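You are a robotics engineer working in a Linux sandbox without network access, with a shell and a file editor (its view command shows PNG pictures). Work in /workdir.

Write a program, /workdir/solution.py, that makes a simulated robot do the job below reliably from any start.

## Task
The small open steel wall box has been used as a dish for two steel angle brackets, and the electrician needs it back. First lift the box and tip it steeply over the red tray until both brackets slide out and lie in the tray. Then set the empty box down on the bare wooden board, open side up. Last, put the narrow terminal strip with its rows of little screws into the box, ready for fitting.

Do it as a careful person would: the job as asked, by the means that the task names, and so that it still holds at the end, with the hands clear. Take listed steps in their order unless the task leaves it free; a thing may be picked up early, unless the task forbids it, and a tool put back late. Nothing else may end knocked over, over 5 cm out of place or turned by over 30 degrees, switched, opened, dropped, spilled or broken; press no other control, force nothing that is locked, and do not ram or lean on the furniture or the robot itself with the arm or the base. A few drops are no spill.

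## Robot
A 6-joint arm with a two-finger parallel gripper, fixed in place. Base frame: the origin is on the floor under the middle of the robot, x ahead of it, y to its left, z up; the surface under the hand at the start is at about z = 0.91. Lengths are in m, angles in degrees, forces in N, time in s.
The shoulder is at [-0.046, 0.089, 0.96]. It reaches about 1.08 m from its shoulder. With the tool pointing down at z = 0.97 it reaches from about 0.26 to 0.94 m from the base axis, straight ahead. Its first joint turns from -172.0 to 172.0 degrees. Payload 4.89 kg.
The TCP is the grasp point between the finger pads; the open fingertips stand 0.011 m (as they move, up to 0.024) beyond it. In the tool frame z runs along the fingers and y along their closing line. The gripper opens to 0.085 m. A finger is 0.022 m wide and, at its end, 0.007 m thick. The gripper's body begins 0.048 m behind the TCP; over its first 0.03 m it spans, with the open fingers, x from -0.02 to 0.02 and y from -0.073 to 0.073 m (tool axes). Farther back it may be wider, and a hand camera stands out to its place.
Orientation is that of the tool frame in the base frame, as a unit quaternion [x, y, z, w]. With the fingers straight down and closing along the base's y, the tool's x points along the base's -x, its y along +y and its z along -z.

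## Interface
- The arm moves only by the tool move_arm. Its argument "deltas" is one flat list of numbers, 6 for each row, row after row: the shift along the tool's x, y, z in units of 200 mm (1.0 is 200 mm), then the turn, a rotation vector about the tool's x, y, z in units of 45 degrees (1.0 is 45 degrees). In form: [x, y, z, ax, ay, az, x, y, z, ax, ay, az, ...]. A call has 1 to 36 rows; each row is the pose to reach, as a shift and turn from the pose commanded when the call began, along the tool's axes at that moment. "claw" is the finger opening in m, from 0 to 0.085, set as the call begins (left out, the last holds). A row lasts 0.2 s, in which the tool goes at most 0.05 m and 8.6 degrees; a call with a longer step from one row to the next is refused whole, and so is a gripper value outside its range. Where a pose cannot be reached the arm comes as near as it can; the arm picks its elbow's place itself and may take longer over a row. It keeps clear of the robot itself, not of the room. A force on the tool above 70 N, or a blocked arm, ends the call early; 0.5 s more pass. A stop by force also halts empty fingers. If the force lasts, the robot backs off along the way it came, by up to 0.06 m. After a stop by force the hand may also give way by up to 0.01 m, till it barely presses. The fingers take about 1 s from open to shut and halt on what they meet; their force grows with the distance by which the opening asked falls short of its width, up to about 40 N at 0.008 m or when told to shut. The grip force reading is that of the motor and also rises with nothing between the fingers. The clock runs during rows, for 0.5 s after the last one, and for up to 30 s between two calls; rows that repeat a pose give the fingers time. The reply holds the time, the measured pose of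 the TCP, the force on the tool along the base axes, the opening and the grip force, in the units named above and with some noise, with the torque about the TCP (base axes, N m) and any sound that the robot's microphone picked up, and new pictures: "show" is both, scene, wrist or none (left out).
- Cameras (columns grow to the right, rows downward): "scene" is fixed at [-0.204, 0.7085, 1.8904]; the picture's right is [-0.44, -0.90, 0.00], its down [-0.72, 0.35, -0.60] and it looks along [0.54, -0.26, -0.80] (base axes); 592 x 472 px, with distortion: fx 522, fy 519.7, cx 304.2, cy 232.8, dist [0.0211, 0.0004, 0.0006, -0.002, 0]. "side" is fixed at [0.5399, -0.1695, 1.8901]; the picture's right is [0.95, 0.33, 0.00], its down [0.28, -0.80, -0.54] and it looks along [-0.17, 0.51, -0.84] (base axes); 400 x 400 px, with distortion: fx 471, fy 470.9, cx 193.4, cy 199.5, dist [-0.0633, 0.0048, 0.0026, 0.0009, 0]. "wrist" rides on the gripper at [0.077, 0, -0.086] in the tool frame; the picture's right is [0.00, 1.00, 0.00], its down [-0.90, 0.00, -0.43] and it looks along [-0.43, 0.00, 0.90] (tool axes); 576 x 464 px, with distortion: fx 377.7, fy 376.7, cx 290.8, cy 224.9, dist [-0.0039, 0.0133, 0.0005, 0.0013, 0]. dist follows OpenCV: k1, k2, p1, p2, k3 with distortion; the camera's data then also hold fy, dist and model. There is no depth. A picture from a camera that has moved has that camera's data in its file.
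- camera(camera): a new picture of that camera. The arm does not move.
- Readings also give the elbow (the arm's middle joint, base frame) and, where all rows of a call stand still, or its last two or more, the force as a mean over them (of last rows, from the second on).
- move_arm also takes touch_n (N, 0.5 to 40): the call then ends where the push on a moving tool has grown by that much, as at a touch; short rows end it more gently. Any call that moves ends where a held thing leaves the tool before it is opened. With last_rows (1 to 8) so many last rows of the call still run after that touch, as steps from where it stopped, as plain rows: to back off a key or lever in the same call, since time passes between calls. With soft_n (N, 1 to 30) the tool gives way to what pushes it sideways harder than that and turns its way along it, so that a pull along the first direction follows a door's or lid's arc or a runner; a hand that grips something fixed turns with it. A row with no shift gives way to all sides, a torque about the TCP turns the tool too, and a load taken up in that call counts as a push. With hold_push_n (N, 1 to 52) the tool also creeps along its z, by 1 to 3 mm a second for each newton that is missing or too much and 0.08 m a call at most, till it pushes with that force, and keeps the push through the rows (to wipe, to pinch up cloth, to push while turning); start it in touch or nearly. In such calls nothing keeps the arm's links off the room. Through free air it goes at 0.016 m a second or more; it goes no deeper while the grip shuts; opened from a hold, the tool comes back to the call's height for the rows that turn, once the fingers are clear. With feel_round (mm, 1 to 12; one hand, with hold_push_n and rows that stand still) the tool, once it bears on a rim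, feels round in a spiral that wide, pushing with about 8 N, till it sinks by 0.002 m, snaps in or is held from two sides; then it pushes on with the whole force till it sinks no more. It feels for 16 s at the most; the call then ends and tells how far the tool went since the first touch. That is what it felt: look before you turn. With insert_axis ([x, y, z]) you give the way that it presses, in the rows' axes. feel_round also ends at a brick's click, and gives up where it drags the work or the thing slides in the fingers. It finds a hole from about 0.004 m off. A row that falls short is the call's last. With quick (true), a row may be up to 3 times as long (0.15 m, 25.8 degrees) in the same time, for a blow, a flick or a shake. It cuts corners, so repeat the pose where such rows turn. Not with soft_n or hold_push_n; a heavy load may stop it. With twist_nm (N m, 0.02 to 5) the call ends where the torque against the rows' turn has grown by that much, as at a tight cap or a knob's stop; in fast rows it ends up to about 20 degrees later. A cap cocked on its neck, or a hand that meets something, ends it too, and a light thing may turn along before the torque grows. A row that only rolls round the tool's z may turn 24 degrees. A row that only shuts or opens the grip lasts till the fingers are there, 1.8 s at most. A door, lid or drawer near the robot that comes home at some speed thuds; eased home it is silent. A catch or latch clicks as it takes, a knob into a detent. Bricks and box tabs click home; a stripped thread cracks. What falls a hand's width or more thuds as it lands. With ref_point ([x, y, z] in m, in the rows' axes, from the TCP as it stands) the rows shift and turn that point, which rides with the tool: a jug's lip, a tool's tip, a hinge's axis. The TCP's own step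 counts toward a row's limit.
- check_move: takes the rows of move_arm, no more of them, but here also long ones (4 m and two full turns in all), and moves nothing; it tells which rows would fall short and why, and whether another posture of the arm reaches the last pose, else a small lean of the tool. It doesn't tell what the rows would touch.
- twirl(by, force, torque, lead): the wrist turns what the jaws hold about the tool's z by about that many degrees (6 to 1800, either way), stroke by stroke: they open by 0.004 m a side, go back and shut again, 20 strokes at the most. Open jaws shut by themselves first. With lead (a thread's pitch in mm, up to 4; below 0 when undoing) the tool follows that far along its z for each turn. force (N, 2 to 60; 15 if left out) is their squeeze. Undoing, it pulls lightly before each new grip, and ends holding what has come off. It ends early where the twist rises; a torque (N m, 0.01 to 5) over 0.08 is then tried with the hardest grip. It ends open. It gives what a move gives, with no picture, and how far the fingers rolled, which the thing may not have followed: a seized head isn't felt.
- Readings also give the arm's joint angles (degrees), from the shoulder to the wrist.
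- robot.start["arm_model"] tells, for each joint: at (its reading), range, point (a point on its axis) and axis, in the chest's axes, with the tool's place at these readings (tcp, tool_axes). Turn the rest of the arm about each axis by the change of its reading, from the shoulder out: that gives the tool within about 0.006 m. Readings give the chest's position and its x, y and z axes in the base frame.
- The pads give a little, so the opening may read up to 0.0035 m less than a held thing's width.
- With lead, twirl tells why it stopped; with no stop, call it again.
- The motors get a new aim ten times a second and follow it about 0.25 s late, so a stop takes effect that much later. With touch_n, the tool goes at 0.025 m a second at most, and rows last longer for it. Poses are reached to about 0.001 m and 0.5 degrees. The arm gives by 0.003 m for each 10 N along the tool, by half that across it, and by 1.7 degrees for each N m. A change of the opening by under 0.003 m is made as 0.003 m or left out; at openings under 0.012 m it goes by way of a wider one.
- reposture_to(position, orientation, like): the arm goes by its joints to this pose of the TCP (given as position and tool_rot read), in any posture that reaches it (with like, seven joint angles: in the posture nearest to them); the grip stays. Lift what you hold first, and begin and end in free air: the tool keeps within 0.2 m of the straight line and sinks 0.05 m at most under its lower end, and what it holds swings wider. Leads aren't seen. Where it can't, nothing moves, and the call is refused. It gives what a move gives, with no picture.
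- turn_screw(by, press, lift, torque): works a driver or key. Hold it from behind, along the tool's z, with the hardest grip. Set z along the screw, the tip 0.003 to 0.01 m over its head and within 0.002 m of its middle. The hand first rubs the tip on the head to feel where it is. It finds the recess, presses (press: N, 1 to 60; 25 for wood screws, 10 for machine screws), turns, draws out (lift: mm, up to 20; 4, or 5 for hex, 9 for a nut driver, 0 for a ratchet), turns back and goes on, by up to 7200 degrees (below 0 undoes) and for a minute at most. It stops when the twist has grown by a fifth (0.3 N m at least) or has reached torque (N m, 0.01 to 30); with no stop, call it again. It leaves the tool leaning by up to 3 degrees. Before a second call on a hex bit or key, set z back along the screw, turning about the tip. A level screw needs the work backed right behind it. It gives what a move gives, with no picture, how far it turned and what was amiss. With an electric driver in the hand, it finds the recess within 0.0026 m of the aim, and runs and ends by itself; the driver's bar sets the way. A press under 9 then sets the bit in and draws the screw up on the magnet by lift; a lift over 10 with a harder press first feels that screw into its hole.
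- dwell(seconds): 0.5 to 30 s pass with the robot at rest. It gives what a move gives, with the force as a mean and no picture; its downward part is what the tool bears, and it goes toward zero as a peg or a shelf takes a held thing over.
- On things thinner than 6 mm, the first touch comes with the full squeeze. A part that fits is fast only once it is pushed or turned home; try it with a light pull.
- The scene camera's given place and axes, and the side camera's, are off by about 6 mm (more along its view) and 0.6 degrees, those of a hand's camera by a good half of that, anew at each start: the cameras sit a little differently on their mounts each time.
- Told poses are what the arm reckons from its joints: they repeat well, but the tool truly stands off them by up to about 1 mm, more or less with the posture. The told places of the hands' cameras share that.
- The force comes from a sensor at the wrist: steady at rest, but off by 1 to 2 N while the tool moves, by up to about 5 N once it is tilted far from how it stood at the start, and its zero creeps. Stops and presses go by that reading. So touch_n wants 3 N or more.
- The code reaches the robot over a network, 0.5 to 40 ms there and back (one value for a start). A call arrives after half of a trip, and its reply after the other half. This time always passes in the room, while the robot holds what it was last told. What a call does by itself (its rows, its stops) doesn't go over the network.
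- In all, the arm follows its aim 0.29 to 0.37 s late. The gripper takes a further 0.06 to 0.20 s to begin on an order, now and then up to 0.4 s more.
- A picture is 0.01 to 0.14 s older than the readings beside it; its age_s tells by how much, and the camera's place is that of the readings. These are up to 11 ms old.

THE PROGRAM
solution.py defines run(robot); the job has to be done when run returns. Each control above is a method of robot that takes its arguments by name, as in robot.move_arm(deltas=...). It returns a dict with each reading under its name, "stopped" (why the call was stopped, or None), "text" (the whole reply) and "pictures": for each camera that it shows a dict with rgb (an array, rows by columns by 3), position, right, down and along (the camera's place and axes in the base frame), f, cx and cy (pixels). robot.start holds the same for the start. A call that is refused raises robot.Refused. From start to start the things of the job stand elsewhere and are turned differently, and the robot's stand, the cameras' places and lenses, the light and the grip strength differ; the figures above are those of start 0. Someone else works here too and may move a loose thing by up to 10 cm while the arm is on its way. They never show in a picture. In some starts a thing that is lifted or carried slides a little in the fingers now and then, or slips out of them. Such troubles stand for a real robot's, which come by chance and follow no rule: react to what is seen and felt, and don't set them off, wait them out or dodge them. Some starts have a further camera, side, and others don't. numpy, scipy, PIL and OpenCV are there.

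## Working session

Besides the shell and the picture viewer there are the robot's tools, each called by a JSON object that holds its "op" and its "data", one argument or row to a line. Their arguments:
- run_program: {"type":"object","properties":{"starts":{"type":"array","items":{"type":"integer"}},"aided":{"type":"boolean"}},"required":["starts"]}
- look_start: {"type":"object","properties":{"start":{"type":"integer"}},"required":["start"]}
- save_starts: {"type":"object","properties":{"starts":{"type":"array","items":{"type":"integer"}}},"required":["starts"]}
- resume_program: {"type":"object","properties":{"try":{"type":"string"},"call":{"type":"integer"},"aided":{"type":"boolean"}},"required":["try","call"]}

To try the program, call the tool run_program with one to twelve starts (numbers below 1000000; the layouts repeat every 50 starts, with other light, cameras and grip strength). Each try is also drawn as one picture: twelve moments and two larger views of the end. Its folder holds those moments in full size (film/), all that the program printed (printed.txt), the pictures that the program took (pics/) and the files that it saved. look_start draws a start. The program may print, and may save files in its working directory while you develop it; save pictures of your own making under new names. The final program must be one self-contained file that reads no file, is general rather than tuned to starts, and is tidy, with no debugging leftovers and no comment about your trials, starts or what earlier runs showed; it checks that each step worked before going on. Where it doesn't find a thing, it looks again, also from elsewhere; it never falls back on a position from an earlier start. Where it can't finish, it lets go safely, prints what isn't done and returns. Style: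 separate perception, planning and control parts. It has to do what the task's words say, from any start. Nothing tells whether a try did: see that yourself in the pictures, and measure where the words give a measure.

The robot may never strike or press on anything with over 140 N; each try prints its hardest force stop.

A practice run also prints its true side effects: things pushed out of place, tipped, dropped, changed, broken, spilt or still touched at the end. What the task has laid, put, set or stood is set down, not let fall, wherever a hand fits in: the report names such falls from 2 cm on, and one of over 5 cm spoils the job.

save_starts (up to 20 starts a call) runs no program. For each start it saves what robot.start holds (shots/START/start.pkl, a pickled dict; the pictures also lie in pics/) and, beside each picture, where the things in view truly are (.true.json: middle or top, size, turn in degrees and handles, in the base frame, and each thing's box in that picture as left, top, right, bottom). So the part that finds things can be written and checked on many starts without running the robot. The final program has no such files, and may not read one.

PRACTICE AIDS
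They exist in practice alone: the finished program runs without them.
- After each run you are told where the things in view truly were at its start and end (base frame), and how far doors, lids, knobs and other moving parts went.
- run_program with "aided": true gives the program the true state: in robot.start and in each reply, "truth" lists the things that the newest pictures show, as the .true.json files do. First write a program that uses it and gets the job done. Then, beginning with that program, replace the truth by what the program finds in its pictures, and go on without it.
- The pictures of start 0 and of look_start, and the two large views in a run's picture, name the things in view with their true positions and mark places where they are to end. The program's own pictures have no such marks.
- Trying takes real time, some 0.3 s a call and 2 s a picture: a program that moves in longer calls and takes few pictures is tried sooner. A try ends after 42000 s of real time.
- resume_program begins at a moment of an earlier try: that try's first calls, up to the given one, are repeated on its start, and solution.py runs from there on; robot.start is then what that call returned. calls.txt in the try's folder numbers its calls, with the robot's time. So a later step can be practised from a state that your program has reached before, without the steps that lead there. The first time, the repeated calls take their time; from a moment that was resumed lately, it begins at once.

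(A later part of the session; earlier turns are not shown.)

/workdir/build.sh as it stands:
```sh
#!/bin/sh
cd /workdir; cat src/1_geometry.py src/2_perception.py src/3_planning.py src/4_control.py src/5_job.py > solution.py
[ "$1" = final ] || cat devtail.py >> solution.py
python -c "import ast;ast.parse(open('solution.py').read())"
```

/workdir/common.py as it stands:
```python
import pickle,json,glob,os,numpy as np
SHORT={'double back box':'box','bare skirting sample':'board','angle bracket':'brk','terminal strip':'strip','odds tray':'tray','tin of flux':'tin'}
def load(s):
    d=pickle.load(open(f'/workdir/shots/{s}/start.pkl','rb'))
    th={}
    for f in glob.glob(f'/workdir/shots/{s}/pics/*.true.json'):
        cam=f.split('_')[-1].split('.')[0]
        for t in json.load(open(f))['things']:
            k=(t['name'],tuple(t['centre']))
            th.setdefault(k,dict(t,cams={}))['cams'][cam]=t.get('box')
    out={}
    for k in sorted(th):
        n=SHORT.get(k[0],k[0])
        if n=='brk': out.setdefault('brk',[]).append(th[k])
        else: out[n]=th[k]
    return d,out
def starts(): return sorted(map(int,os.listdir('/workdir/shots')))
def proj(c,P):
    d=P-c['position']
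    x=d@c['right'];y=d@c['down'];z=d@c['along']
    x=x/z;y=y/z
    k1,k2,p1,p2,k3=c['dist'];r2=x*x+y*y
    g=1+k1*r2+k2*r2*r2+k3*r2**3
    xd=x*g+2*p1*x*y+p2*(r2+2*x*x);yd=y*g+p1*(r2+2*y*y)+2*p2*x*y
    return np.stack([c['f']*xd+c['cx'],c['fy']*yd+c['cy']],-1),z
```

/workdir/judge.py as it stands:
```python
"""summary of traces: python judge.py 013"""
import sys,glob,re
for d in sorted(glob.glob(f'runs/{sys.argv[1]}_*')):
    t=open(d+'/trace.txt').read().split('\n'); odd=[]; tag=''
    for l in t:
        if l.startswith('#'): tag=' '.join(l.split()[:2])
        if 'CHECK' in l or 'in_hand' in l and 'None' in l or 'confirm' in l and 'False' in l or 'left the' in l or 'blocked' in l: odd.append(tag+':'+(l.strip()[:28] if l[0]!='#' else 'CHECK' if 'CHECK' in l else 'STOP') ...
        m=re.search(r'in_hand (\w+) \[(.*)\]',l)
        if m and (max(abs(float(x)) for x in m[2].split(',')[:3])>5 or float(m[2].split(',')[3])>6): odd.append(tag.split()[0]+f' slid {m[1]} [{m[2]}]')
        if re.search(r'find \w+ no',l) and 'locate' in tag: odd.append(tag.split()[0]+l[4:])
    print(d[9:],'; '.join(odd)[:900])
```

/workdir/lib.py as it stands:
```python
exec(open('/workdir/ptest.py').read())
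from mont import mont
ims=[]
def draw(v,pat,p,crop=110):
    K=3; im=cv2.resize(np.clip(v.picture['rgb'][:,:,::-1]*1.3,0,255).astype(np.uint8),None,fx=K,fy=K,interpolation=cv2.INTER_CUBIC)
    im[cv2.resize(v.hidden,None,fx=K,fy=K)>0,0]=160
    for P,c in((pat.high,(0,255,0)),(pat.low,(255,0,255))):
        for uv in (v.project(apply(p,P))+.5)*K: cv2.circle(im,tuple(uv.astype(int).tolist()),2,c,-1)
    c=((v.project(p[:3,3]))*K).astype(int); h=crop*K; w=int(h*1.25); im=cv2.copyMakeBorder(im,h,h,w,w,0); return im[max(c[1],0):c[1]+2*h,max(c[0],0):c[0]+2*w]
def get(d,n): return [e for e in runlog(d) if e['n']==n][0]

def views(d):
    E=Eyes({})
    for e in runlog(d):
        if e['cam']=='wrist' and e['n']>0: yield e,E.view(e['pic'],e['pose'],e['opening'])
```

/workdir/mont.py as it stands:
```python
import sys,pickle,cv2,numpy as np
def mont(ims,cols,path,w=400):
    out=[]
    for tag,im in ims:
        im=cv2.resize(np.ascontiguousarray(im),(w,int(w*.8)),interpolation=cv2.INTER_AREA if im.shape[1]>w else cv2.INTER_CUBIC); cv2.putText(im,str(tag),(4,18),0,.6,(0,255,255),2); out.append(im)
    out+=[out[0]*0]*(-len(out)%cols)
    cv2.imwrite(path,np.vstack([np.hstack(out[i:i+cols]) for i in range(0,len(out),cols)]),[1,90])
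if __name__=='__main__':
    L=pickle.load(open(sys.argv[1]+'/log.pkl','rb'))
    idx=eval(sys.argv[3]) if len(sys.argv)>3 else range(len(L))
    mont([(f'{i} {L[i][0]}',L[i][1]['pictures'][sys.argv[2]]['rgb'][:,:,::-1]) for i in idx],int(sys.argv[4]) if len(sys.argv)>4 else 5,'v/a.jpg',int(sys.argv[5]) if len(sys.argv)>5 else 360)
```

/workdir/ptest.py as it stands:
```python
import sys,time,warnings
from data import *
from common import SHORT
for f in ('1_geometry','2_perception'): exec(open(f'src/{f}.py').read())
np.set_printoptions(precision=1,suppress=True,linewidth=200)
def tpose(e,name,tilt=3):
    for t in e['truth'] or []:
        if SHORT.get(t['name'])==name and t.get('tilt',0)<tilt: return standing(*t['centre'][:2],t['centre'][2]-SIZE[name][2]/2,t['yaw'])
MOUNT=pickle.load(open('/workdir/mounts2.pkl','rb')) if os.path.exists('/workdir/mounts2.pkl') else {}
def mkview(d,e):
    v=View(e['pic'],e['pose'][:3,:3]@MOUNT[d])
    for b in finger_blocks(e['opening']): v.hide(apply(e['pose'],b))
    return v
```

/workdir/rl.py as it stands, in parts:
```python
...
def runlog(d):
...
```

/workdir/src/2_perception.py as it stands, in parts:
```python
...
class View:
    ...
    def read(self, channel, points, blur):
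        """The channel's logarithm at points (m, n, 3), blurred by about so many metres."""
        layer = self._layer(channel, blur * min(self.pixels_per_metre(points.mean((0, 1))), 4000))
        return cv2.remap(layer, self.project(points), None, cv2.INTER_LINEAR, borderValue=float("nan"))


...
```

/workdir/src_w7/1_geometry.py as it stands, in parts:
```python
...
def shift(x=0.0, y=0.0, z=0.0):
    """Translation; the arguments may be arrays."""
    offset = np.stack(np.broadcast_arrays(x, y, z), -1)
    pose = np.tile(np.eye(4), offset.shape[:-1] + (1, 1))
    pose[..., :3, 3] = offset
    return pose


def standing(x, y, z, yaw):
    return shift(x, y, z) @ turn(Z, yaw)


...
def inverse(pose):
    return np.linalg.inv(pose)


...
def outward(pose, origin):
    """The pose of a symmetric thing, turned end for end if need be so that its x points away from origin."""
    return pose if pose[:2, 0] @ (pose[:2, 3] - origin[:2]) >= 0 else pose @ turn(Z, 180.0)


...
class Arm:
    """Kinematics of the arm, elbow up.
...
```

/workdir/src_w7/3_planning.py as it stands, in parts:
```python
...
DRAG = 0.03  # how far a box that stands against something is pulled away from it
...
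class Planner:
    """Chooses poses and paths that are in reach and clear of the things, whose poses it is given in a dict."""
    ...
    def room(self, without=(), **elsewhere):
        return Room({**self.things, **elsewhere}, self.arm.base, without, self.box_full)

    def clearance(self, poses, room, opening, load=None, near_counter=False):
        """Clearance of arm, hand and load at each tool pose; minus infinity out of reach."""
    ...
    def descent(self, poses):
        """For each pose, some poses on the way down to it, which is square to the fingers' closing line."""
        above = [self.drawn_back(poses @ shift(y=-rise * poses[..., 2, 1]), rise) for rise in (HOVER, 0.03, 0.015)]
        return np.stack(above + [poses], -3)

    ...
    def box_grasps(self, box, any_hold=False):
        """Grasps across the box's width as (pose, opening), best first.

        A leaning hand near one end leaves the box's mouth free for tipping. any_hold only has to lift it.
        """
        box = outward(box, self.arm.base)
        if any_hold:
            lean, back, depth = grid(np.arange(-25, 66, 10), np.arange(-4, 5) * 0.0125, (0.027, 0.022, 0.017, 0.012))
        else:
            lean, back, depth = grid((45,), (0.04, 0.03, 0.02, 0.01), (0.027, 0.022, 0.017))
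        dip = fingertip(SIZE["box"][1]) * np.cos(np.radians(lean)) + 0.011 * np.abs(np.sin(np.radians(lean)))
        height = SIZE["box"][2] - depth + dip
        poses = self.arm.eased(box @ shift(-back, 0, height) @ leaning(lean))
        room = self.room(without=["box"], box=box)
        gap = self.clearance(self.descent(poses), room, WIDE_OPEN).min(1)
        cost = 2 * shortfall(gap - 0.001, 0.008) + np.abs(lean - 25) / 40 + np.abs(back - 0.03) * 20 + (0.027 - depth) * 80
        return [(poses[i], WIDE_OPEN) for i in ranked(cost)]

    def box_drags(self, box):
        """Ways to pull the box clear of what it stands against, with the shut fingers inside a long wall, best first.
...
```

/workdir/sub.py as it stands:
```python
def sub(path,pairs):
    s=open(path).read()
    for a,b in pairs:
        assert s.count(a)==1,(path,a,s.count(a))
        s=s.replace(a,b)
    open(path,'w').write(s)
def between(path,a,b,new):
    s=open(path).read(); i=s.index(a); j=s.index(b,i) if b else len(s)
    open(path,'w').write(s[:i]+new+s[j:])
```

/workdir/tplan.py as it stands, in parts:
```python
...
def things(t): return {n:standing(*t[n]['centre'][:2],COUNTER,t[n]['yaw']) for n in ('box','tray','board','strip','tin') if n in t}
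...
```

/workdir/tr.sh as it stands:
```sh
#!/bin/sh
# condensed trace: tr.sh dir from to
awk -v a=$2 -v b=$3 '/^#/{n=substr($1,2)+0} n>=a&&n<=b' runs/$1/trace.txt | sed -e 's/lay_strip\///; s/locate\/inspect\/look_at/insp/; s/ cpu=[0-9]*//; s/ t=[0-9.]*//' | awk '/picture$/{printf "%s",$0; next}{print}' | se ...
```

{"op": "run_program", "data": {
  "starts": [193,204,205,206,207,208,209,210,211,212,213,214]
}}

```text
start 193: the program ran to its end; ended at 237 s after 136 calls; force stops 0; side effects: none; picture: runs/037_start193/film.png
truly, at the start (base frame, m): double back box middle [0.494, 0.609, 0.926], turned 45.0 degrees; odds tray middle [0.311, 0.711, 0.94], turned 127.0 degrees; angle bracket middle [0.472, 0.588, 0.934], turned 45.0 degrees; angle bracket middle [0.515, 0.631, 0.934], turned 45.0 degrees; bare skirting sample middle [0.89, 0.632, 0.919], turned -17.0 degrees; terminal strip middle [0.535, 0.425, 0.918], turned -110.0 degrees
truly, at the end (base frame, m): double back box middle [0.885, 0.627, 0.944], turned -1.0 degrees; odds tray middle [0.311, 0.71, 0.94], turned 127.0 degrees; angle bracket middle [0.335, 0.628, 0.934], turned 30.0 degrees; angle bracket middle [0.352, 0.67, 0.935], turned 53.0 degrees; bare skirting sample middle [0.89, 0.632, 0.919], turned -17.0 degrees; terminal strip middle [0.895, 0.626, 0.94], turned -1.0 degrees
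truly, parts that move: far top drawer slides from 0 (shut) to 420 (open) mm: 0 at the start, 0 to 0 on the way, 0 at the end; far middle drawer slides from 0 (shut) to 420 (open) mm: 0 at the start, 0 to 0 on the way, 0 at the end; oven mode dial turns from 0 (shut) to 270 (open) degrees: 0 at the start, 0 to 0 on the way, 0 at the end
Setback while trying to tip the brackets into the tray: the box did not come to rest at the height expected.
Setback while trying to tip the brackets into the tray: the box did not come to rest at the height expected.
Setback while trying to tip the brackets into the tray: the box did not come to rest at the height expected.
Setback while trying to tip the brackets into the tray: the box did not come to rest at the height expected.
Setback while trying to tip the brackets into the tray: the box did not come to rest at the height expected.

start 204: the program ran to its end; ended at 170 s after 92 calls; force stops 0; side effects: none; picture: runs/037_start204/film.png
truly, at the start (base frame, m): double back box middle [0.504, 0.616, 0.926], turned 45.0 degrees; odds tray middle [0.393, 0.918, 0.94], turned 80.0 degrees; angle bracket middle [0.482, 0.595, 0.934], turned 45.0 degrees; angle bracket middle [0.525, 0.638, 0.934], turned 45.0 degrees; bare skirting sample middle [0.726, 0.788, 0.919], turned 31.0 degrees; terminal strip middle [0.451, 0.428, 0.918], turned 101.0 degrees
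truly, at the end (base frame, m): double back box middle [0.725, 0.787, 0.944], turned 30.0 degrees; odds tray middle [0.393, 0.916, 0.94], turned 80.0 degrees; angle bracket middle [0.349, 0.832, 0.915], turned 28.0 degrees; angle bracket middle [0.381, 0.883, 0.915], turned 51.0 degrees; bare skirting sample middle [0.726, 0.788, 0.919], turned 31.0 degrees; terminal strip middle [0.724, 0.786, 0.94], turned -150.0 degrees; far top drawer middle [0.497, 0.686, 0.759], slid to 0.0 (shut 0.0, open 0.42)
truly, parts that move: far top drawer slides from 0 (shut) to 420 (open) mm: 0 at the start, 0 to 0 on the way, 0 at the end; far middle drawer slides from 0 (shut) to 420 (open) mm: 0 at the start, 0 to 0 on the way, 0 at the end; oven mode dial turns from 0 (shut) to 270 (open) degrees: 0 at the start, 0 to 0 on the way, 0 at the end

start 205: the program ran to its end; ended at 141 s after 82 calls; force stops 0; side effects: none; picture: runs/037_start205/film.png
truly, at the start (base frame, m): double back box middle [0.54, 0.493, 0.926], turned 45.0 degrees; odds tray middle [0.352, 0.743, 0.94], turned -40.0 degrees; angle bracket middle [0.518, 0.472, 0.934], turned 45.0 degrees; angle bracket middle [0.561, 0.514, 0.934], turned 45.0 degrees; bare skirting sample middle [0.705, 0.647, 0.919], turned -65.0 degrees; terminal strip middle [0.644, 0.415, 0.918], turned 44.0 degrees
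truly, at the end (base frame, m): double back box middle [0.698, 0.639, 0.944], turned 95.0 degrees; odds tray middle [0.351, 0.742, 0.94], turned -40.0 degrees; angle bracket middle [0.434, 0.694, 0.934], turned -54.0 degrees; angle bracket middle [0.357, 0.75, 0.934], turned 97.0 degrees; bare skirting sample middle [0.705, 0.647, 0.919], turned -65.0 degrees; terminal strip middle [0.699, 0.638, 0.94], turned 95.0 degrees; far top drawer middle [0.533, 0.651, 0.759], slid to 0.0 (shut 0.0, open 0.42)
truly, parts that move: far top drawer slides from 0 (shut) to 420 (open) mm: 0 at the start, 0 to 0 on the way, 0 at the end; oven mode dial turns from 0 (shut) to 270 (open) degrees: 0 at the start, 0 to 0 on the way, 0 at the end; far middle drawer slides from 0 (shut) to 420 (open) mm: 0 at the start, 0 to 0 on the way, 0 at the end

start 206: the program ran to its end; ended at 159 s after 78 calls; force stops 0; side effects: none; picture: runs/037_start206/film.png
truly, at the start (base frame, m): double back box middle [0.62, -0.365, 0.926], turned -45.0 degrees; odds tray middle [0.745, -0.078, 0.94], turned -82.0 degrees; angle bracket middle [0.599, -0.344, 0.934], turned -45.0 degrees; angle bracket middle [0.642, -0.387, 0.934], turned -45.0 degrees; bare skirting sample middle [0.884, -0.476, 0.919], turned -34.0 degrees; terminal strip middle [0.409, -0.382, 0.918], turned -97.0 degrees
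truly, at the end (base frame, m): double back box middle [0.885, -0.475, 0.944], turned -28.0 degrees; odds tray middle [0.744, -0.078, 0.94], turned -82.0 degrees; angle bracket middle [0.691, 0.004, 0.934], turned 108.0 degrees; angle bracket middle [0.759, -0.044, 0.934], turned 59.0 degrees; bare skirting sample middle [0.884, -0.476, 0.919], turned -34.0 degrees; terminal strip middle [0.885, -0.475, 0.94], turned 152.0 degrees
truly, parts that move: far middle drawer slides from 0 (shut) to 420 (open) mm: 0 at the start, 0 to 0 on the way, 0 at the end

start 207: the program ran to its end; ended at 137 s after 79 calls; force stops 0; side effects: none; picture: runs/037_start207/film.png
truly, at the start (base frame, m): double back box middle [0.486, 0.546, 0.926], turned 45.0 degrees; odds tray middle [0.226, 0.769, 0.94], turned 30.0 degrees; angle bracket middle [0.465, 0.525, 0.934], turned 45.0 degrees; angle bracket middle [0.507, 0.568, 0.934], turned 45.0 degrees; bare skirting sample middle [0.68, 0.749, 0.919], turned -130.0 degrees; terminal strip middle [0.623, 0.595, 0.918], turned 59.0 degrees
truly, at the end (base frame, m): double back box middle [0.681, 0.751, 0.944], turned 52.0 degrees; odds tray middle [0.225, 0.767, 0.94], turned 29.0 degrees; angle bracket middle [0.19, 0.693, 0.934], turned -33.0 degrees; angle bracket middle [0.219, 0.748, 0.915], turned 33.0 degrees; bare skirting sample middle [0.68, 0.749, 0.919], turned -130.0 degrees; terminal strip middle [0.681, 0.751, 0.94], turned 53.0 degrees
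truly, parts that move: far top drawer slides from 0 (shut) to 420 (open) mm: 0 at the start, 0 to 0 on the way, 0 at the end; oven mode dial turns from 0 (shut) to 270 (open) degrees: 0 at the start, 0 to 0 on the way, 0 at the end; far middle drawer slides from 0 (shut) to 420 (open) mm: 0 at the start, 0 to 0 on the way, 0 at the end

start 208: the program ran to its end; ended at 141 s after 78 calls; force stops 0; side effects: none; picture: runs/037_start208/film.png
truly, at the start (base frame, m): double back box middle [0.428, -0.314, 0.926], turned -45.0 degrees; odds tray middle [0.692, -0.379, 0.94], turned 128.0 degrees; angle bracket middle [0.407, -0.293, 0.934], turned -45.0 degrees; angle bracket middle [0.449, -0.336, 0.934], turned -45.0 degrees; bare skirting sample middle [0.571, -0.64, 0.919], turned 46.0 degrees; terminal strip middle [0.282, -0.373, 0.918], turned -113.0 degrees
truly, at the end (base frame, m): double back box middle [0.562, -0.63, 0.944], turned -113.0 degrees; odds tray middle [0.692, -0.378, 0.94], turned 127.0 degrees; angle bracket middle [0.634, -0.336, 0.934], turned -68.0 degrees; angle bracket middle [0.651, -0.408, 0.934], turned -135.0 degrees; bare skirting sample middle [0.571, -0.64, 0.919], turned 46.0 degrees; terminal strip middle [0.56, -0.63, 0.94], turned -113.0 degrees; far top drawer middle [0.509, -0.32, 0.759], slid to 0.0 (shut 0.0, open 0.42); tin of flux middle [0.393, -0.548, 0.932], turned -45.0 degrees
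truly, parts that move: far top drawer slides from 0 (shut) to 420 (open) mm: 0 at the start, 0 to 0 on the way, 0 at the end; far middle drawer slides from 0 (shut) to 420 (open) mm: 0 at the start, 0 to 0 on the way, 0 at the end; oven mode dial turns from 0 (shut) to 270 (open) degrees: 0 at the start, 0 to 0 on the way, 0 at the end

start 209: the program ran to its end; ended at 145 s after 81 calls; force stops 0; side effects: none; picture: runs/037_start209/film.png
truly, at the start (base frame, m): double back box middle [0.532, 0.501, 0.926], turned 45.0 degrees; odds tray middle [0.528, 0.905, 0.94], turned -138.0 degrees; angle bracket middle [0.511, 0.479, 0.934], turned 45.0 degrees; angle bracket middle [0.553, 0.522, 0.934], turned 45.0 degrees; bare skirting sample middle [0.748, 0.773, 0.919], turned 153.0 degrees; terminal strip middle [0.566, 0.443, 0.918], turned 46.0 degrees
truly, at the end (base frame, m): double back box middle [0.747, 0.771, 0.944], turned 6.0 degrees; odds tray middle [0.526, 0.903, 0.94], turned -138.0 degrees; angle bracket middle [0.455, 0.87, 0.915], turned 155.0 degrees; angle bracket middle [0.535, 0.84, 0.934], turned 56.0 degrees; bare skirting sample middle [0.748, 0.773, 0.919], turned 153.0 degrees; terminal strip middle [0.747, 0.77, 0.94], turned -171.0 degrees; far top drawer middle [0.533, 0.651, 0.759], slid to 0.0 (shut 0.0, open 0.42)
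truly, parts that move: far top drawer slides from 0 (shut) to 420 (open) mm: 0 at the start, 0 to 0 on the way, 0 at the end; far middle drawer slides from 0 (shut) to 420 (open) mm: 0 at the start, 0 to 0 on the way, 0 at the end

start 210: the program ran to its end; ended at 156 s after 88 calls; force stops 0; side effects: none; picture: runs/037_start210/film.png
truly, at the start (base frame, m): double back box middle [0.62, 0.591, 0.926], turned 45.0 degrees; odds tray middle [0.569, 0.848, 0.94], turned -119.0 degrees; angle bracket middle [0.598, 0.57, 0.934], turned 45.0 degrees; angle bracket middle [0.641, 0.612, 0.934], turned 45.0 degrees; bare skirting sample middle [0.825, 0.711, 0.919], turned 66.0 degrees; terminal strip middle [0.571, 0.374, 0.918], turned -61.0 degrees
truly, at the end (base frame, m): double back box middle [0.824, 0.712, 0.944], turned 66.0 degrees; odds tray middle [0.568, 0.848, 0.94], turned -119.0 degrees; angle bracket middle [0.489, 0.795, 0.934], turned -45.0 degrees; angle bracket middle [0.533, 0.832, 0.915], turned 24.0 degrees; bare skirting sample middle [0.825, 0.711, 0.919], turned 66.0 degrees; terminal strip middle [0.825, 0.711, 0.94], turned -114.0 degrees; far top drawer middle [0.568, 0.615, 0.759], slid to 0.0 (shut 0.0, open 0.42); tin of flux middle [0.853, 0.556, 0.932], turned 45.0 degrees
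truly, parts that move: far top drawer slides from 0 (shut) to 420 (open) mm: 0 at the start, 0 to 0 on the way, 0 at the end; far middle drawer slides from 0 (shut) to 420 (open) mm: 0 at the start, 0 to 0 on the way, 0 at the end; corner socket right switch turns from -7 (shut) to 7 (open) degrees: -7 at the start, -7 to -7 on the way, -7 at the end

start 211: the program ran to its end; ended at 191 s after 120 calls; force stops 0; side effects: none; picture: runs/037_start211/film.png
truly, at the start (base frame, m): double back box middle [0.356, -0.323, 0.926], turned -45.0 degrees; odds tray middle [0.69, -0.266, 0.94], turned -112.0 degrees; angle bracket middle [0.335, -0.302, 0.934], turned -45.0 degrees; angle bracket middle [0.377, -0.344, 0.934], turned -45.0 degrees; bare skirting sample middle [0.591, -0.626, 0.919], turned -42.0 degrees; terminal strip middle [0.266, -0.406, 0.918], turned -64.0 degrees
truly, at the end (base frame, m): double back box middle [0.592, -0.625, 0.944], turned -42.0 degrees; odds tray middle [0.69, -0.266, 0.94], turned -112.0 degrees; angle bracket middle [0.643, -0.226, 0.915], turned -43.0 degrees; angle bracket middle [0.672, -0.277, 0.934], turned 85.0 degrees; bare skirting sample middle [0.591, -0.626, 0.919], turned -42.0 degrees; terminal strip middle [0.591, -0.624, 0.94], turned -42.0 degrees; far top drawer middle [0.509, -0.32, 0.759], slid to 0.0 (shut 0.0, open 0.42)
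truly, parts that move: far top drawer slides from 0 (shut) to 420 (open) mm: 0 at the start, 0 to 0 on the way, 0 at the end; oven mode dial turns from 0 (shut) to 270 (open) degrees: 0 at the start, 0 to 0 on the way, 0 at the end; far middle drawer slides from 0 (shut) to 420 (open) mm: 0 at the start, 0 to 0 on the way, 0 at the end
Setback while trying to tip the brackets into the tray: the box slipped out of the fingers.
Setback while trying to tip the brackets into the tray: the box slipped out of the fingers.

start 212: the program ran to its end; ended at 135 s after 74 calls; force stops 0; side effects: none; picture: runs/037_start212/film.png
truly, at the start (base frame, m): double back box middle [0.524, 0.508, 0.926], turned 45.0 degrees; odds tray middle [0.343, 0.777, 0.94], turned -24.0 degrees; angle bracket middle [0.503, 0.487, 0.934], turned 45.0 degrees; angle bracket middle [0.545, 0.53, 0.934], turned 45.0 degrees; bare skirting sample middle [0.705, 0.787, 0.919], turned -92.0 degrees; terminal strip middle [0.592, 0.36, 0.918], turned 151.0 degrees
truly, at the end (base frame, m): double back box middle [0.704, 0.784, 0.944], turned 88.0 degrees; odds tray middle [0.344, 0.776, 0.94], turned -24.0 degrees; angle bracket middle [0.373, 0.703, 0.934], turned 115.0 degrees; angle bracket middle [0.343, 0.751, 0.915], turned 108.0 degrees; bare skirting sample middle [0.705, 0.787, 0.919], turned -92.0 degrees; terminal strip middle [0.704, 0.783, 0.94], turned 88.0 degrees; far top drawer middle [0.533, 0.651, 0.759], slid to 0.0 (shut 0.0, open 0.42)
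truly, parts that move: far top drawer slides from 0 (shut) to 420 (open) mm: 0 at the start, 0 to 0 on the way, 0 at the end; far middle drawer slides from 0 (shut) to 420 (open) mm: 0 at the start, 0 to 0 on the way, 0 at the end

start 213: the program ran to its end; ended at 273 s after 157 calls; force stops 0; side effects: none; picture: runs/037_start213/film.png
truly, at the start (base frame, m): double back box middle [0.475, 0.629, 0.926], turned 45.0 degrees; odds tray middle [0.339, 0.726, 0.94], turned 55.0 degrees; angle bracket middle [0.453, 0.607, 0.934], turned 45.0 degrees; angle bracket middle [0.496, 0.65, 0.934], turned 45.0 degrees; bare skirting sample middle [0.695, 0.848, 0.919], turned 92.0 degrees; terminal strip middle [0.735, 0.5, 0.918], turned -115.0 degrees
truly, at the end (base frame, m): double back box middle [0.694, 0.848, 0.944], turned 83.0 degrees; odds tray middle [0.336, 0.728, 0.94], turned 54.0 degrees; angle bracket middle [0.246, 0.703, 0.934], turned -23.0 degrees; angle bracket middle [0.301, 0.704, 0.934], turned -10.0 degrees; bare skirting sample middle [0.695, 0.848, 0.919], turned 92.0 degrees; terminal strip middle [0.693, 0.849, 0.942], turned -97.0 degrees
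truly, parts that move: far top drawer slides from 0 (shut) to 420 (open) mm: 0 at the start, 0 to 0 on the way, 0 at the end; far middle drawer slides from 0 (shut) to 420 (open) mm: 0 at the start, 0 to 0 on the way, 0 at the end; oven mode dial turns from 0 (shut) to 270 (open) degrees: 0 at the start, 0 to 0 on the way, 0 at the end
Setback while trying to tip the brackets into the tray: the box slipped out of the fingers.
Setback while trying to lay the strip in the box: the strip slipped out of the fingers.

start 214: the program ran to its end; ended at 161 s after 89 calls; force stops 0; side effects: none; picture: runs/037_start214/film.png
truly, at the start (base frame, m): double back box middle [0.406, 0.59, 0.926], turned 45.0 degrees; odds tray middle [0.289, 0.73, 0.94], turned 41.0 degrees; angle bracket middle [0.385, 0.569, 0.934], turned 45.0 degrees; angle bracket middle [0.427, 0.611, 0.934], turned 45.0 degrees; bare skirting sample middle [0.606, 0.682, 0.919], turned -141.0 degrees; terminal strip middle [0.525, 0.495, 0.918], turned 166.0 degrees
truly, at the end (base frame, m): double back box middle [0.606, 0.682, 0.944], turned 33.0 degrees; odds tray middle [0.289, 0.73, 0.94], turned 41.0 degrees; angle bracket middle [0.265, 0.632, 0.934], turned -108.0 degrees; angle bracket middle [0.259, 0.693, 0.934], turned -51.0 degrees; bare skirting sample middle [0.606, 0.682, 0.919], turned -141.0 degrees; terminal strip middle [0.607, 0.682, 0.94], turned -147.0 degrees; far top drawer middle [0.32, 0.58, 0.759], slid to 0.0 (shut 0.0, open 0.42)
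truly, parts that move: far top drawer slides from 0 (shut) to 420 (open) mm: 0 at the start, 0 to 0 on the way, 0 at the end; far middle drawer slides from 0 (shut) to 420 (open) mm: 0 at the start, 0 to 0 on the way, 0 at the end; oven mode dial turns from 0 (shut) to 270 (open) degrees: 0 at the start, 0 to 0 on the way, 0 at the end
```

```bash
cd /workdir && python judge.py 037; ./tr.sh 037_start193 20 72 | cut -c1-190
```

```text
start193 #23 empty_box/take_box/pick/close_on/is_in_reach:in_hand box None; #36 empty_box/take_box/park/put/carry:in_hand box None; #42 park/put/carry:in_hand box None; #48 park/put/carry:in_hand box None; #54 park/put/carry:in_hand box None; #60 park/put/carry:in_hand box None; #66 park/put/carry:in_hand box None; #96 slid box [12.2, 1.0, -2.0, 1.3]; #99 slid box [0.9, 0.1, -5.3, 7.5]; #103 stand_box/put/carry:confirm board False; #123 slid strip [-10.7, -0.6, -2.7, 7.9]
start204 #51 stand_box/put/carry:confirm board False; #66 lay_strip/pick/close_on/is_in_reach:in_hand strip None
start205 #38 slid box [5.6, -0.5, -0.8, 0.3]; #41 stand_box/put/carry:confirm board False; #56 lay_strip/pick/close_on/is_in_reach:in_hand strip None
start206 #25 slid box [0.8, 0.4, -1.9, 6.1]; #44 slid box [10.9, 0.4, 1.2, 3.7]; #44 stand_box/put/carry:confirm board False; #47 stand_box/put/carry:confirm board False
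start207 #35 slid box [5.4, -0.3, -1.0, 0.7]; #38 slid box [-2.7, 0.5, -5.3, 7.6]; #41 stand_box/put/carry:confirm board False; #54 lay_strip/pick:confirm strip False
start208 #48 stand_box/put/carry:confirm board False
start209 #51 stand_box/put/carry:confirm board False
start210 #50 stand_box/put/carry:confirm board False; #63 lay_strip/pick:confirm strip False
start211 #26 empty_box/take_box/pick/close_on:STOP; #42 empty_box/take_box/pick/close_on:STOP; #84 slid box [3.0, 0.4, -5.8, 4.8]; #90 stand_box/put/carry:confirm board False
start212 #28 slid box [-1.6, -0.1, -5.9, 3.8]; #44 stand_box/put/carry:confirm board False
start213 #38 slid box [5.3, 1.1, -9.8, 12.8]; #56 empty_box/carry/go:STOP; #75 slid box [12.6, -2.3, -18.4, 20.6]; #101 slid box [7.9, -0.1, -5.2, 2.2]; #108 stand_box/put/carry:confirm board False; #111 stand_box/put/carry:confirm board False; #130 lay_strip/put/carry/go:STOP; #144 slid strip [-1.9, -1.1, 4.2, 8.4]
start214 #48 stand_box/put/carry:confirm board False; #63 lay_strip/pick/close_on/is_in_reach:in_hand strip None
#20 empty_box/take_box/pick/go p=[0.5297, 0.6457, 0.9832] op=0.0851 F=[-0.9, -0.3, 0.6] 
#21 empty_box/take_box/pick picture find box no
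 confirm box True
 recheck box [0.4954 0.6091 0.91 ] yaw 44.8 tilt 0.0
#22 empty_box/take_box/pick/close_on p=[0.5303, 0.6446, 0.9334] op=0.0851 F=[-0.4, 0.3, 0.7] {'touch_n': 4.0} 
#23 empty_box/take_box/pick/close_on/is_in_reach picture in_hand box None
#24 empty_box/take_box/pick/close_on p=[0.5301, 0.6443, 0.9828] op=0.0851 F=[-0.5, 0.0, 0.3] 
#26 empty_box/take_box/pick/insp/go p=[0.4573, 0.5561, 1.063] op=0.0851 F=[-0.7, 0.3, 0.4] 
#27 empty_box/take_box/pick/insp picture find box [0.4954 0.609 0.91 ] yaw 45.0 tilt 0.0
#29 empty_box/take_box/pick/go p=[0.5299, 0.6455, 0.9828] op=0.0851 F=[-0.3, 0.0, 0.8] 
#30 empty_box/take_box/pick picture find box no
 confirm box True
 recheck box [0.4954 0.609 0.91 ] yaw 45.0 tilt 0.0
#31 empty_box/take_box/pick/close_on p=[0.531, 0.6439, 0.9333] op=0.0851 F=[-1.2, 0.0, 0.5] {'touch_n': 4.0} 
#32 empty_box/take_box/pick/close_on p=[0.5309, 0.644, 0.9333] op=0.0745 F=[-1.5, -0.4, 0.6] {'claw': 0.0} 
#33 empty_box/take_box/pick/close_on p=[0.5308, 0.6448, 1.0029] op=0.0718 F=[-0.8, 0.6, -2.0] 
#35 empty_box/take_box/park/put/carry/go p=[0.5394, 0.649, 0.9834] op=0.0718 F=[-0.3, -0.1, -1.3] 
#36 empty_box/take_box/park/put/carry picture in_hand box None
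#37 empty_box/take_box/park/put p=[0.5388, 0.6492, 0.9581] op=0.0718 F=[-0.4, -0.5, -1.9] {'touch_n': 4.0} stopped in row 11: the force on the tool ch
#38 empty_box/take_box/park/put p=[0.5391, 0.6496, 0.9558] op=0.0718 F=[-0.6, 0.7, -1.1] {'touch_n': 4.0} stopped in row 5: the force on the tool chan
#39 empty_box/take_box/park/put p=[0.539, 0.6492, 0.9835] op=0.0718 F=[-0.6, 0.2, -1.6] 
#41 park/put/carry/go p=[0.5392, 0.6494, 0.9835] op=0.0718 F=[-0.6, 0.4, -1.2] 
#42 park/put/carry picture in_hand box None
#43 park/put p=[0.5395, 0.6486, 0.9552] op=0.0718 F=[-0.5, 0.6, -1.3] {'touch_n': 4.0} stopped in row 12: the force on the tool changed by as much 
#44 park/put p=[0.5395, 0.6487, 0.9536] op=0.0718 F=[-0.4, 0.2, -1.1] {'touch_n': 4.0} stopped in row 4: the force on the tool changed by as much a 
#45 park/put p=[0.5394, 0.6497, 0.9839] op=0.0718 F=[-0.6, 0.3, -2.1] 
#47 park/put/carry/go p=[0.539, 0.6489, 0.9834] op=0.0718 F=[-0.5, 0.5, -1.8] 
#48 park/put/carry picture in_hand box None
#49 park/put p=[0.5395, 0.6495, 0.953] op=0.0718 F=[-0.2, -0.8, -1.2] {'touch_n': 4.0} stopped in row 13: the force on the tool changed by as much 
#50 park/put p=[0.5398, 0.6499, 0.951] op=0.0718 F=[-0.9, 0.5, -1.3] {'touch_n': 4.0} stopped in row 4: the force on the tool changed by as much a 
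#51 park/put p=[0.5383, 0.6487, 0.9835] op=0.0718 F=[-0.4, 0.5, -1.6] 
#53 park/put/carry/go p=[0.5397, 0.6497, 0.9836] op=0.0718 F=[-0.7, 0.0, -1.5] 
#54 park/put/carry picture in_hand box None
#55 park/put p=[0.5389, 0.6496, 0.9492] op=0.0718 F=[0.0, 0.1, -1.9] {'touch_n': 4.0} stopped in row 14: the force on the tool changed by as much 
#56 park/put p=[0.5389, 0.6497, 0.9478] op=0.0718 F=[-0.6, 0.2, -0.5] {'touch_n': 4.0} stopped in row 4: the force on the tool changed by as much a 
#57 park/put p=[0.5397, 0.6483, 0.9833] op=0.0718 F=[-0.9, -0.1, -1.5] 
#59 park/put/carry/go p=[0.5393, 0.6501, 0.9837] op=0.0718 F=[-1.0, 0.2, -1.7] 
#60 park/put/carry picture in_hand box None
#61 park/put p=[0.5392, 0.6487, 0.9478] op=0.0718 F=[-0.6, -0.1, -1.6] {'touch_n': 4.0} stopped in row 14: the force on the tool changed by as much 
#62 park/put p=[0.5393, 0.6489, 0.9469] op=0.0718 F=[-1.0, 0.1, -1.1] {'touch_n': 4.0} stopped in row 4: the force on the tool changed by as much a 
#63 park/put p=[0.5387, 0.6497, 0.9827] op=0.0718 F=[-1.1, 0.5, -1.9] 
#65 park/put/carry/go p=[0.5398, 0.6494, 0.9835] op=0.0718 F=[-1.3, 0.2, -1.3] 
#66 park/put/carry picture in_hand box None
#67 park/put p=[0.5388, 0.6489, 0.9453] op=0.0718 F=[-1.0, 1.1, -1.3] {'touch_n': 4.0} stopped in row 16: the force on the tool changed by as much 
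#68 park/put p=[0.5391, 0.6488, 0.9447] op=0.0718 F=[-0.8, 0.4, -1.8] {'touch_n': 4.0} stopped in row 3: the force on the tool changed by as much a 
#69 park/put/let_go p=[0.5391, 0.6488, 0.9447] op=0.0851 F=[-0.8, 0.2, -0.2] {'claw': 0.085} 
#70 park/put p=[0.5386, 0.6493, 0.9836] op=0.0851 F=[-0.4, 0.0, 0.0] 
#72 empty_box/insp/go p=[0.8362, 0.5893, 1.0821] op=0.0851 F=[-1.5, -0.2, 0.5] 
```

```bash
cd /workdir && for a in "204 63 72" "205 53 62" "214 60 69"; do set -- $a; ./tr.sh 037_start$1 $2 $3 | grep -v "^#.*p=" | cut -c1-130; echo; done; cat > t52.py <<'EOF'
exec(open('/workdir/lib.py').read())
L={e['n']:e for e in runlog('runs/037_start193') if e['cam']=='wrist'}
cv2.imwrite('v/a.jpg',np.hstack([np.clip(L[n]['pic']['rgb'][:,:,::-1]*1.5,0,255).astype(np.uint8) for n in (23,36,66)]))
EOF
python t52.py
```

```text
#64 pick picture find strip [0.4491 0.4283 0.91 ] yaw 101.0 tilt 0.0
 recheck strip [0.4491 0.4283 0.91 ] yaw 101.0 tilt 0.0
#66 pick/close_on/is_in_reach picture in_hand strip None
#71 pick/insp picture find strip [0.5462 0.4067 0.91 ] yaw 99.7 tilt 0.0

#54 pick picture find strip [0.645 0.414 0.91 ] yaw 43.8 tilt 0.0
 recheck strip [0.645 0.414 0.91 ] yaw 43.8 tilt 0.0
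#56 pick/close_on/is_in_reach picture in_hand strip None
#61 pick/insp picture find strip [0.6716 0.489 0.91 ] yaw 42.8 tilt 0.0

#61 pick picture find strip [0.5251 0.4949 0.91 ] yaw 165.6 tilt 0.0
 recheck strip [0.5251 0.4949 0.91 ] yaw 165.6 tilt 0.0
#63 pick/close_on/is_in_reach picture in_hand strip None
#68 pick/insp picture find strip [0.4861 0.5468 0.91 ] yaw 165.1 tilt 0.0
```

View /workdir/v/a.jpg

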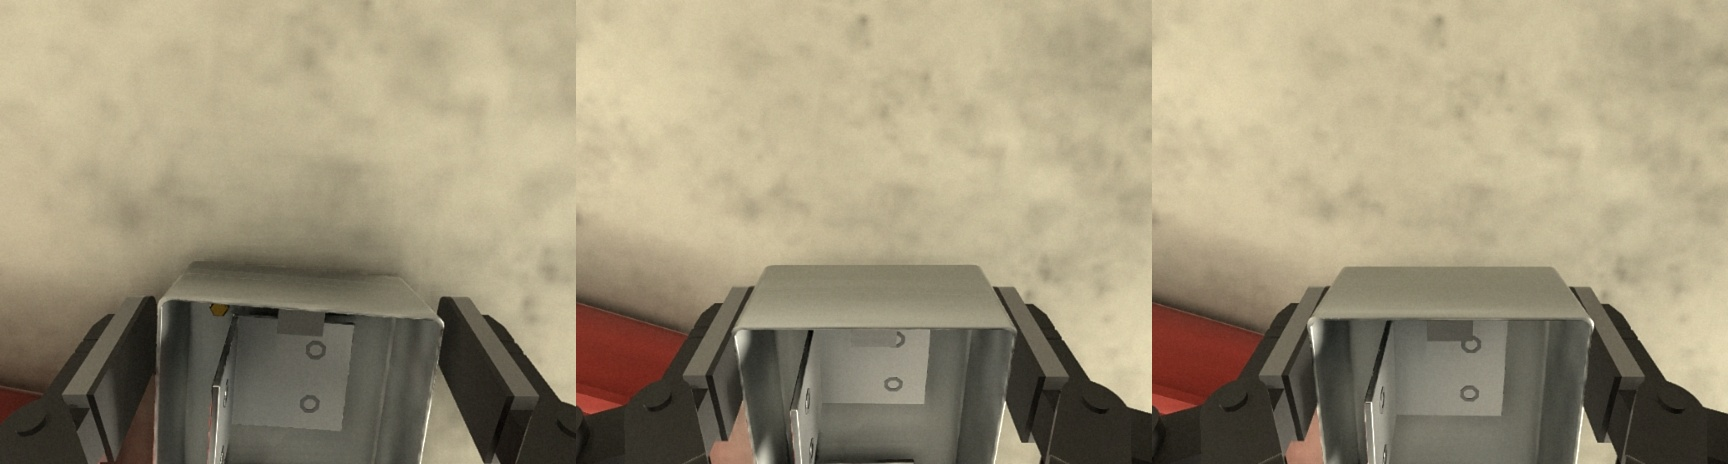

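```bash
cd /workdir && cat t42.py; cat > t53.py <<'EOF'
import numpy as np, json, glob, re, sys, pickle
for f in ('1_geometry','2_perception','3_planning'): exec(open(f'src/{f}.py').read())
from common import SHORT
from multiprocessing import Pool
def lay(k):
    for d in sorted(glob.glob('runs/0[123]*'),reverse=True):
        if int(d.split('start')[1])%50!=k: continue
        try: t=open(d+'/trace.txt').read(); st=json.load(open(d+'/log.json'))[0]['rep']; arm=Arm(st)
        except: continue
        T={}
        for m in re.finditer(r'find (\w+) (?:rough )?\[\s*([-\d.e]+)\s+([-\d.e]+)\s+([-\d.e]+)\s*\] yaw ([-\d.]+)',t.split('close_on')[0]): T[m[1]]=standing(*map(float,m.groups()[1:]))
        if all(n in T for n in('box','tray','board')): return arm,T
def kind(P,box):
    if P.box_grasps(box): return 'lean'
    G=P.box_grasps(box,True); b=[-(inverse(outward(box,P.arm.base))@g[0])[0,3] for g in G]
    return (f"any first {b[0]*1000:.0f} max {max(b)*1000:.0f}" if G else 'none')+(' drag' if P.box_drags(box) else ' nodrag')
def job(k):
    r=lay(k)
    if not r: return f'{k}:?'
    arm,T=r; P=Planner(arm,T); s=kind(P,T['box'])
    return '' if s=='lean' else f'{k}: {s}'
if __name__=='__main__': print(' | '.join(x for x in Pool(2).map(job,range(50)) if x))
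EOF
python t53.py
```

```text
import numpy as np, json, time
for f in ('1_geometry','2_perception','3_planning'): exec(open(f'src/{f}.py').read())
np.set_printoptions(precision=3,suppress=True,linewidth=200)
rng=np.random.default_rng(0)
for d,T in (('026_start68',dict(board=standing(.654,-.541,.91,149),tray=standing(.743,-.264,.91,-53),box=standing(.603,-.292,.91,-53),tin=standing(.461,-.486,.91,-45))),
 ('026_start69',dict(board=standing(.813,.642,.91,-126),tray=standing(.4,.892,.91,-27),box=standing(.55,.807,.91,62),tin=standing(.668,.562,.91,45)))):
    arm=Arm(json.load(open(f'runs/{d}/log.json'))[0]['rep']); P=Planner(arm,T); t=time.time()
    G=P.box_drags(T['box']); print(d,len(P.box_grasps(T['box'],True)),len(G),round(time.time()-t,2),[((inverse(T['box'])@g)[:3,2:].T.ravel(),(inverse(T['box'])@h)[:3,3]) for g,h in G[:1]])
    for where in('in','by'):
      res=[]
      while len(res)<40:
        b=standing(*(T['tray'][:2,3]+rng.uniform(-.2,.2,2)),.913 if where=='in' else .91,bearing(T['tray'][:3,3]-arm.base)+rng.uniform(-40,40))
        c=np.abs(apply(inverse(T['tray'])@b,along_ring(rectangle(.132,.072),.005))[:,:2])
        if where=='in': ok=np.all(c<(.118,.078))
        else: ok=0<(c-(.13,.09)).max(1).min()<.012 and np.linalg.norm(b[:2,3]-arm.base[:2])<np.linalg.norm(T['tray'][:2,3]-arm.base[:2])+.03
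        if ok: res.append(2 if P.box_grasps(b,True) else 1 if P.box_drags(b) else 0)
      print('  ',where,np.bincount(res))
11: any first 25 max 50 drag | 13: any first -38 max 50 drag | 15:? | 17:? | 41:? | 43: any first -50 max 50 drag | 45:? | 46:? | 49:?
```

```bash
cd /workdir && cat > t54.py <<'EOF'
exec(open('t53.py').read().split("if __name__")[0])
for k in (11,13,43):
    arm,T=lay(k); P=Planner(arm,T); box=outward(T['box'],arm.base); G=P.box_grasps(box,True); room=P.room(without=['box'],box=box); seen={}
    for i,(g,_) in enumerate(G):
        h=inverse(box)@g; b=round(-h[0,3]*1000)
        b=round(b/12.5)*12.5
        if b not in seen: seen[b]=f"{b:.0f}:#{i} lean {np.degrees(np.arctan2(h[0,2],-h[2,2])):.0f} z {h[2,3]*1000:.0f} gap {P.clearance(P.descent(g),room,.085).min()*1000:.1f}"
    print(k,' | '.join(seen[b] for b in sorted(seen)))
    s,e=P.box_drags(box)[0]; moved=shift(*( (e-s)[:3,3]*DRAG/(DRAG+.011)))@box; P.things['box']=moved; print('   after drag',kind(P,moved))
EOF
python t54.py; grep -l "drag_box" runs/*/trace.txt | tr '\n' ' '
```

```text
11 -50:#92 lean 25 z 24 gap 9.7 | -38:#64 lean 25 z 24 gap 9.7 | -25:#41 lean 25 z 24 gap 9.7 | -12:#21 lean 25 z 24 gap 9.7 | 0:#11 lean 25 z 24 gap 9.7 | 12:#3 lean 25 z 24 gap 9.7 | 25:#0 lean 25 z 24 gap 9.7 | 38:#1 lean 25 z 24 gap 9.7 | 50:#5 lean 25 z 24 gap 9.7
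   after drag any first 25 max 50 drag
13 -50:#1 lean 25 z 24 gap 8.2 | -38:#0 lean 25 z 24 gap 6.3 | -25:#5 lean 15 z 23 gap 5.2 | -12:#21 lean -5 z 22 gap 5.2 | 0:#18 lean 25 z 39 gap 6.7 | 12:#11 lean 15 z 38 gap 7.4 | 25:#3 lean 15 z 38 gap 6.6 | 38:#8 lean 15 z 38 gap 6.2 | 50:#33 lean 15 z 38 gap 6.0
   after drag lean
43 -50:#0 lean 15 z 23 gap 7.6 | -38:#2 lean -5 z 22 gap 7.5 | -25:#10 lean -25 z 24 gap 7.8 | -12:#40 lean 5 z 37 gap 4.8 | 0:#29 lean -5 z 37 gap 6.0 | 12:#16 lean -5 z 37 gap 6.0 | 25:#4 lean -5 z 37 gap 6.0 | 38:#7 lean 5 z 37 gap 5.0 | 50:#13 lean 5 z 37 gap 5.3
   after drag lean
runs/027_start68/trace.txt runs/027_start69/trace.txt runs/027_start80/trace.txt 
```

```bash
cd /workdir && PYTHONPATH=. python - <<'EOF'
from sub import *
sub('src/3_planning.py',[("""(0.027 - depth) * 80
""","""(0.027 - depth) * 80
        cost += 60 * np.maximum(-back, 0)  # held beyond its middle, the box can swing down out of the camera's sight
""")])
EOF
python t53.py; awk 'length>125' src/*.py; ./build.sh
```

```text
11: any first 25 max 50 drag | 13: any first 25 max 50 drag | 15:? | 17:? | 41:? | 43: any first 25 max 50 drag | 45:? | 46:? | 49:?
```

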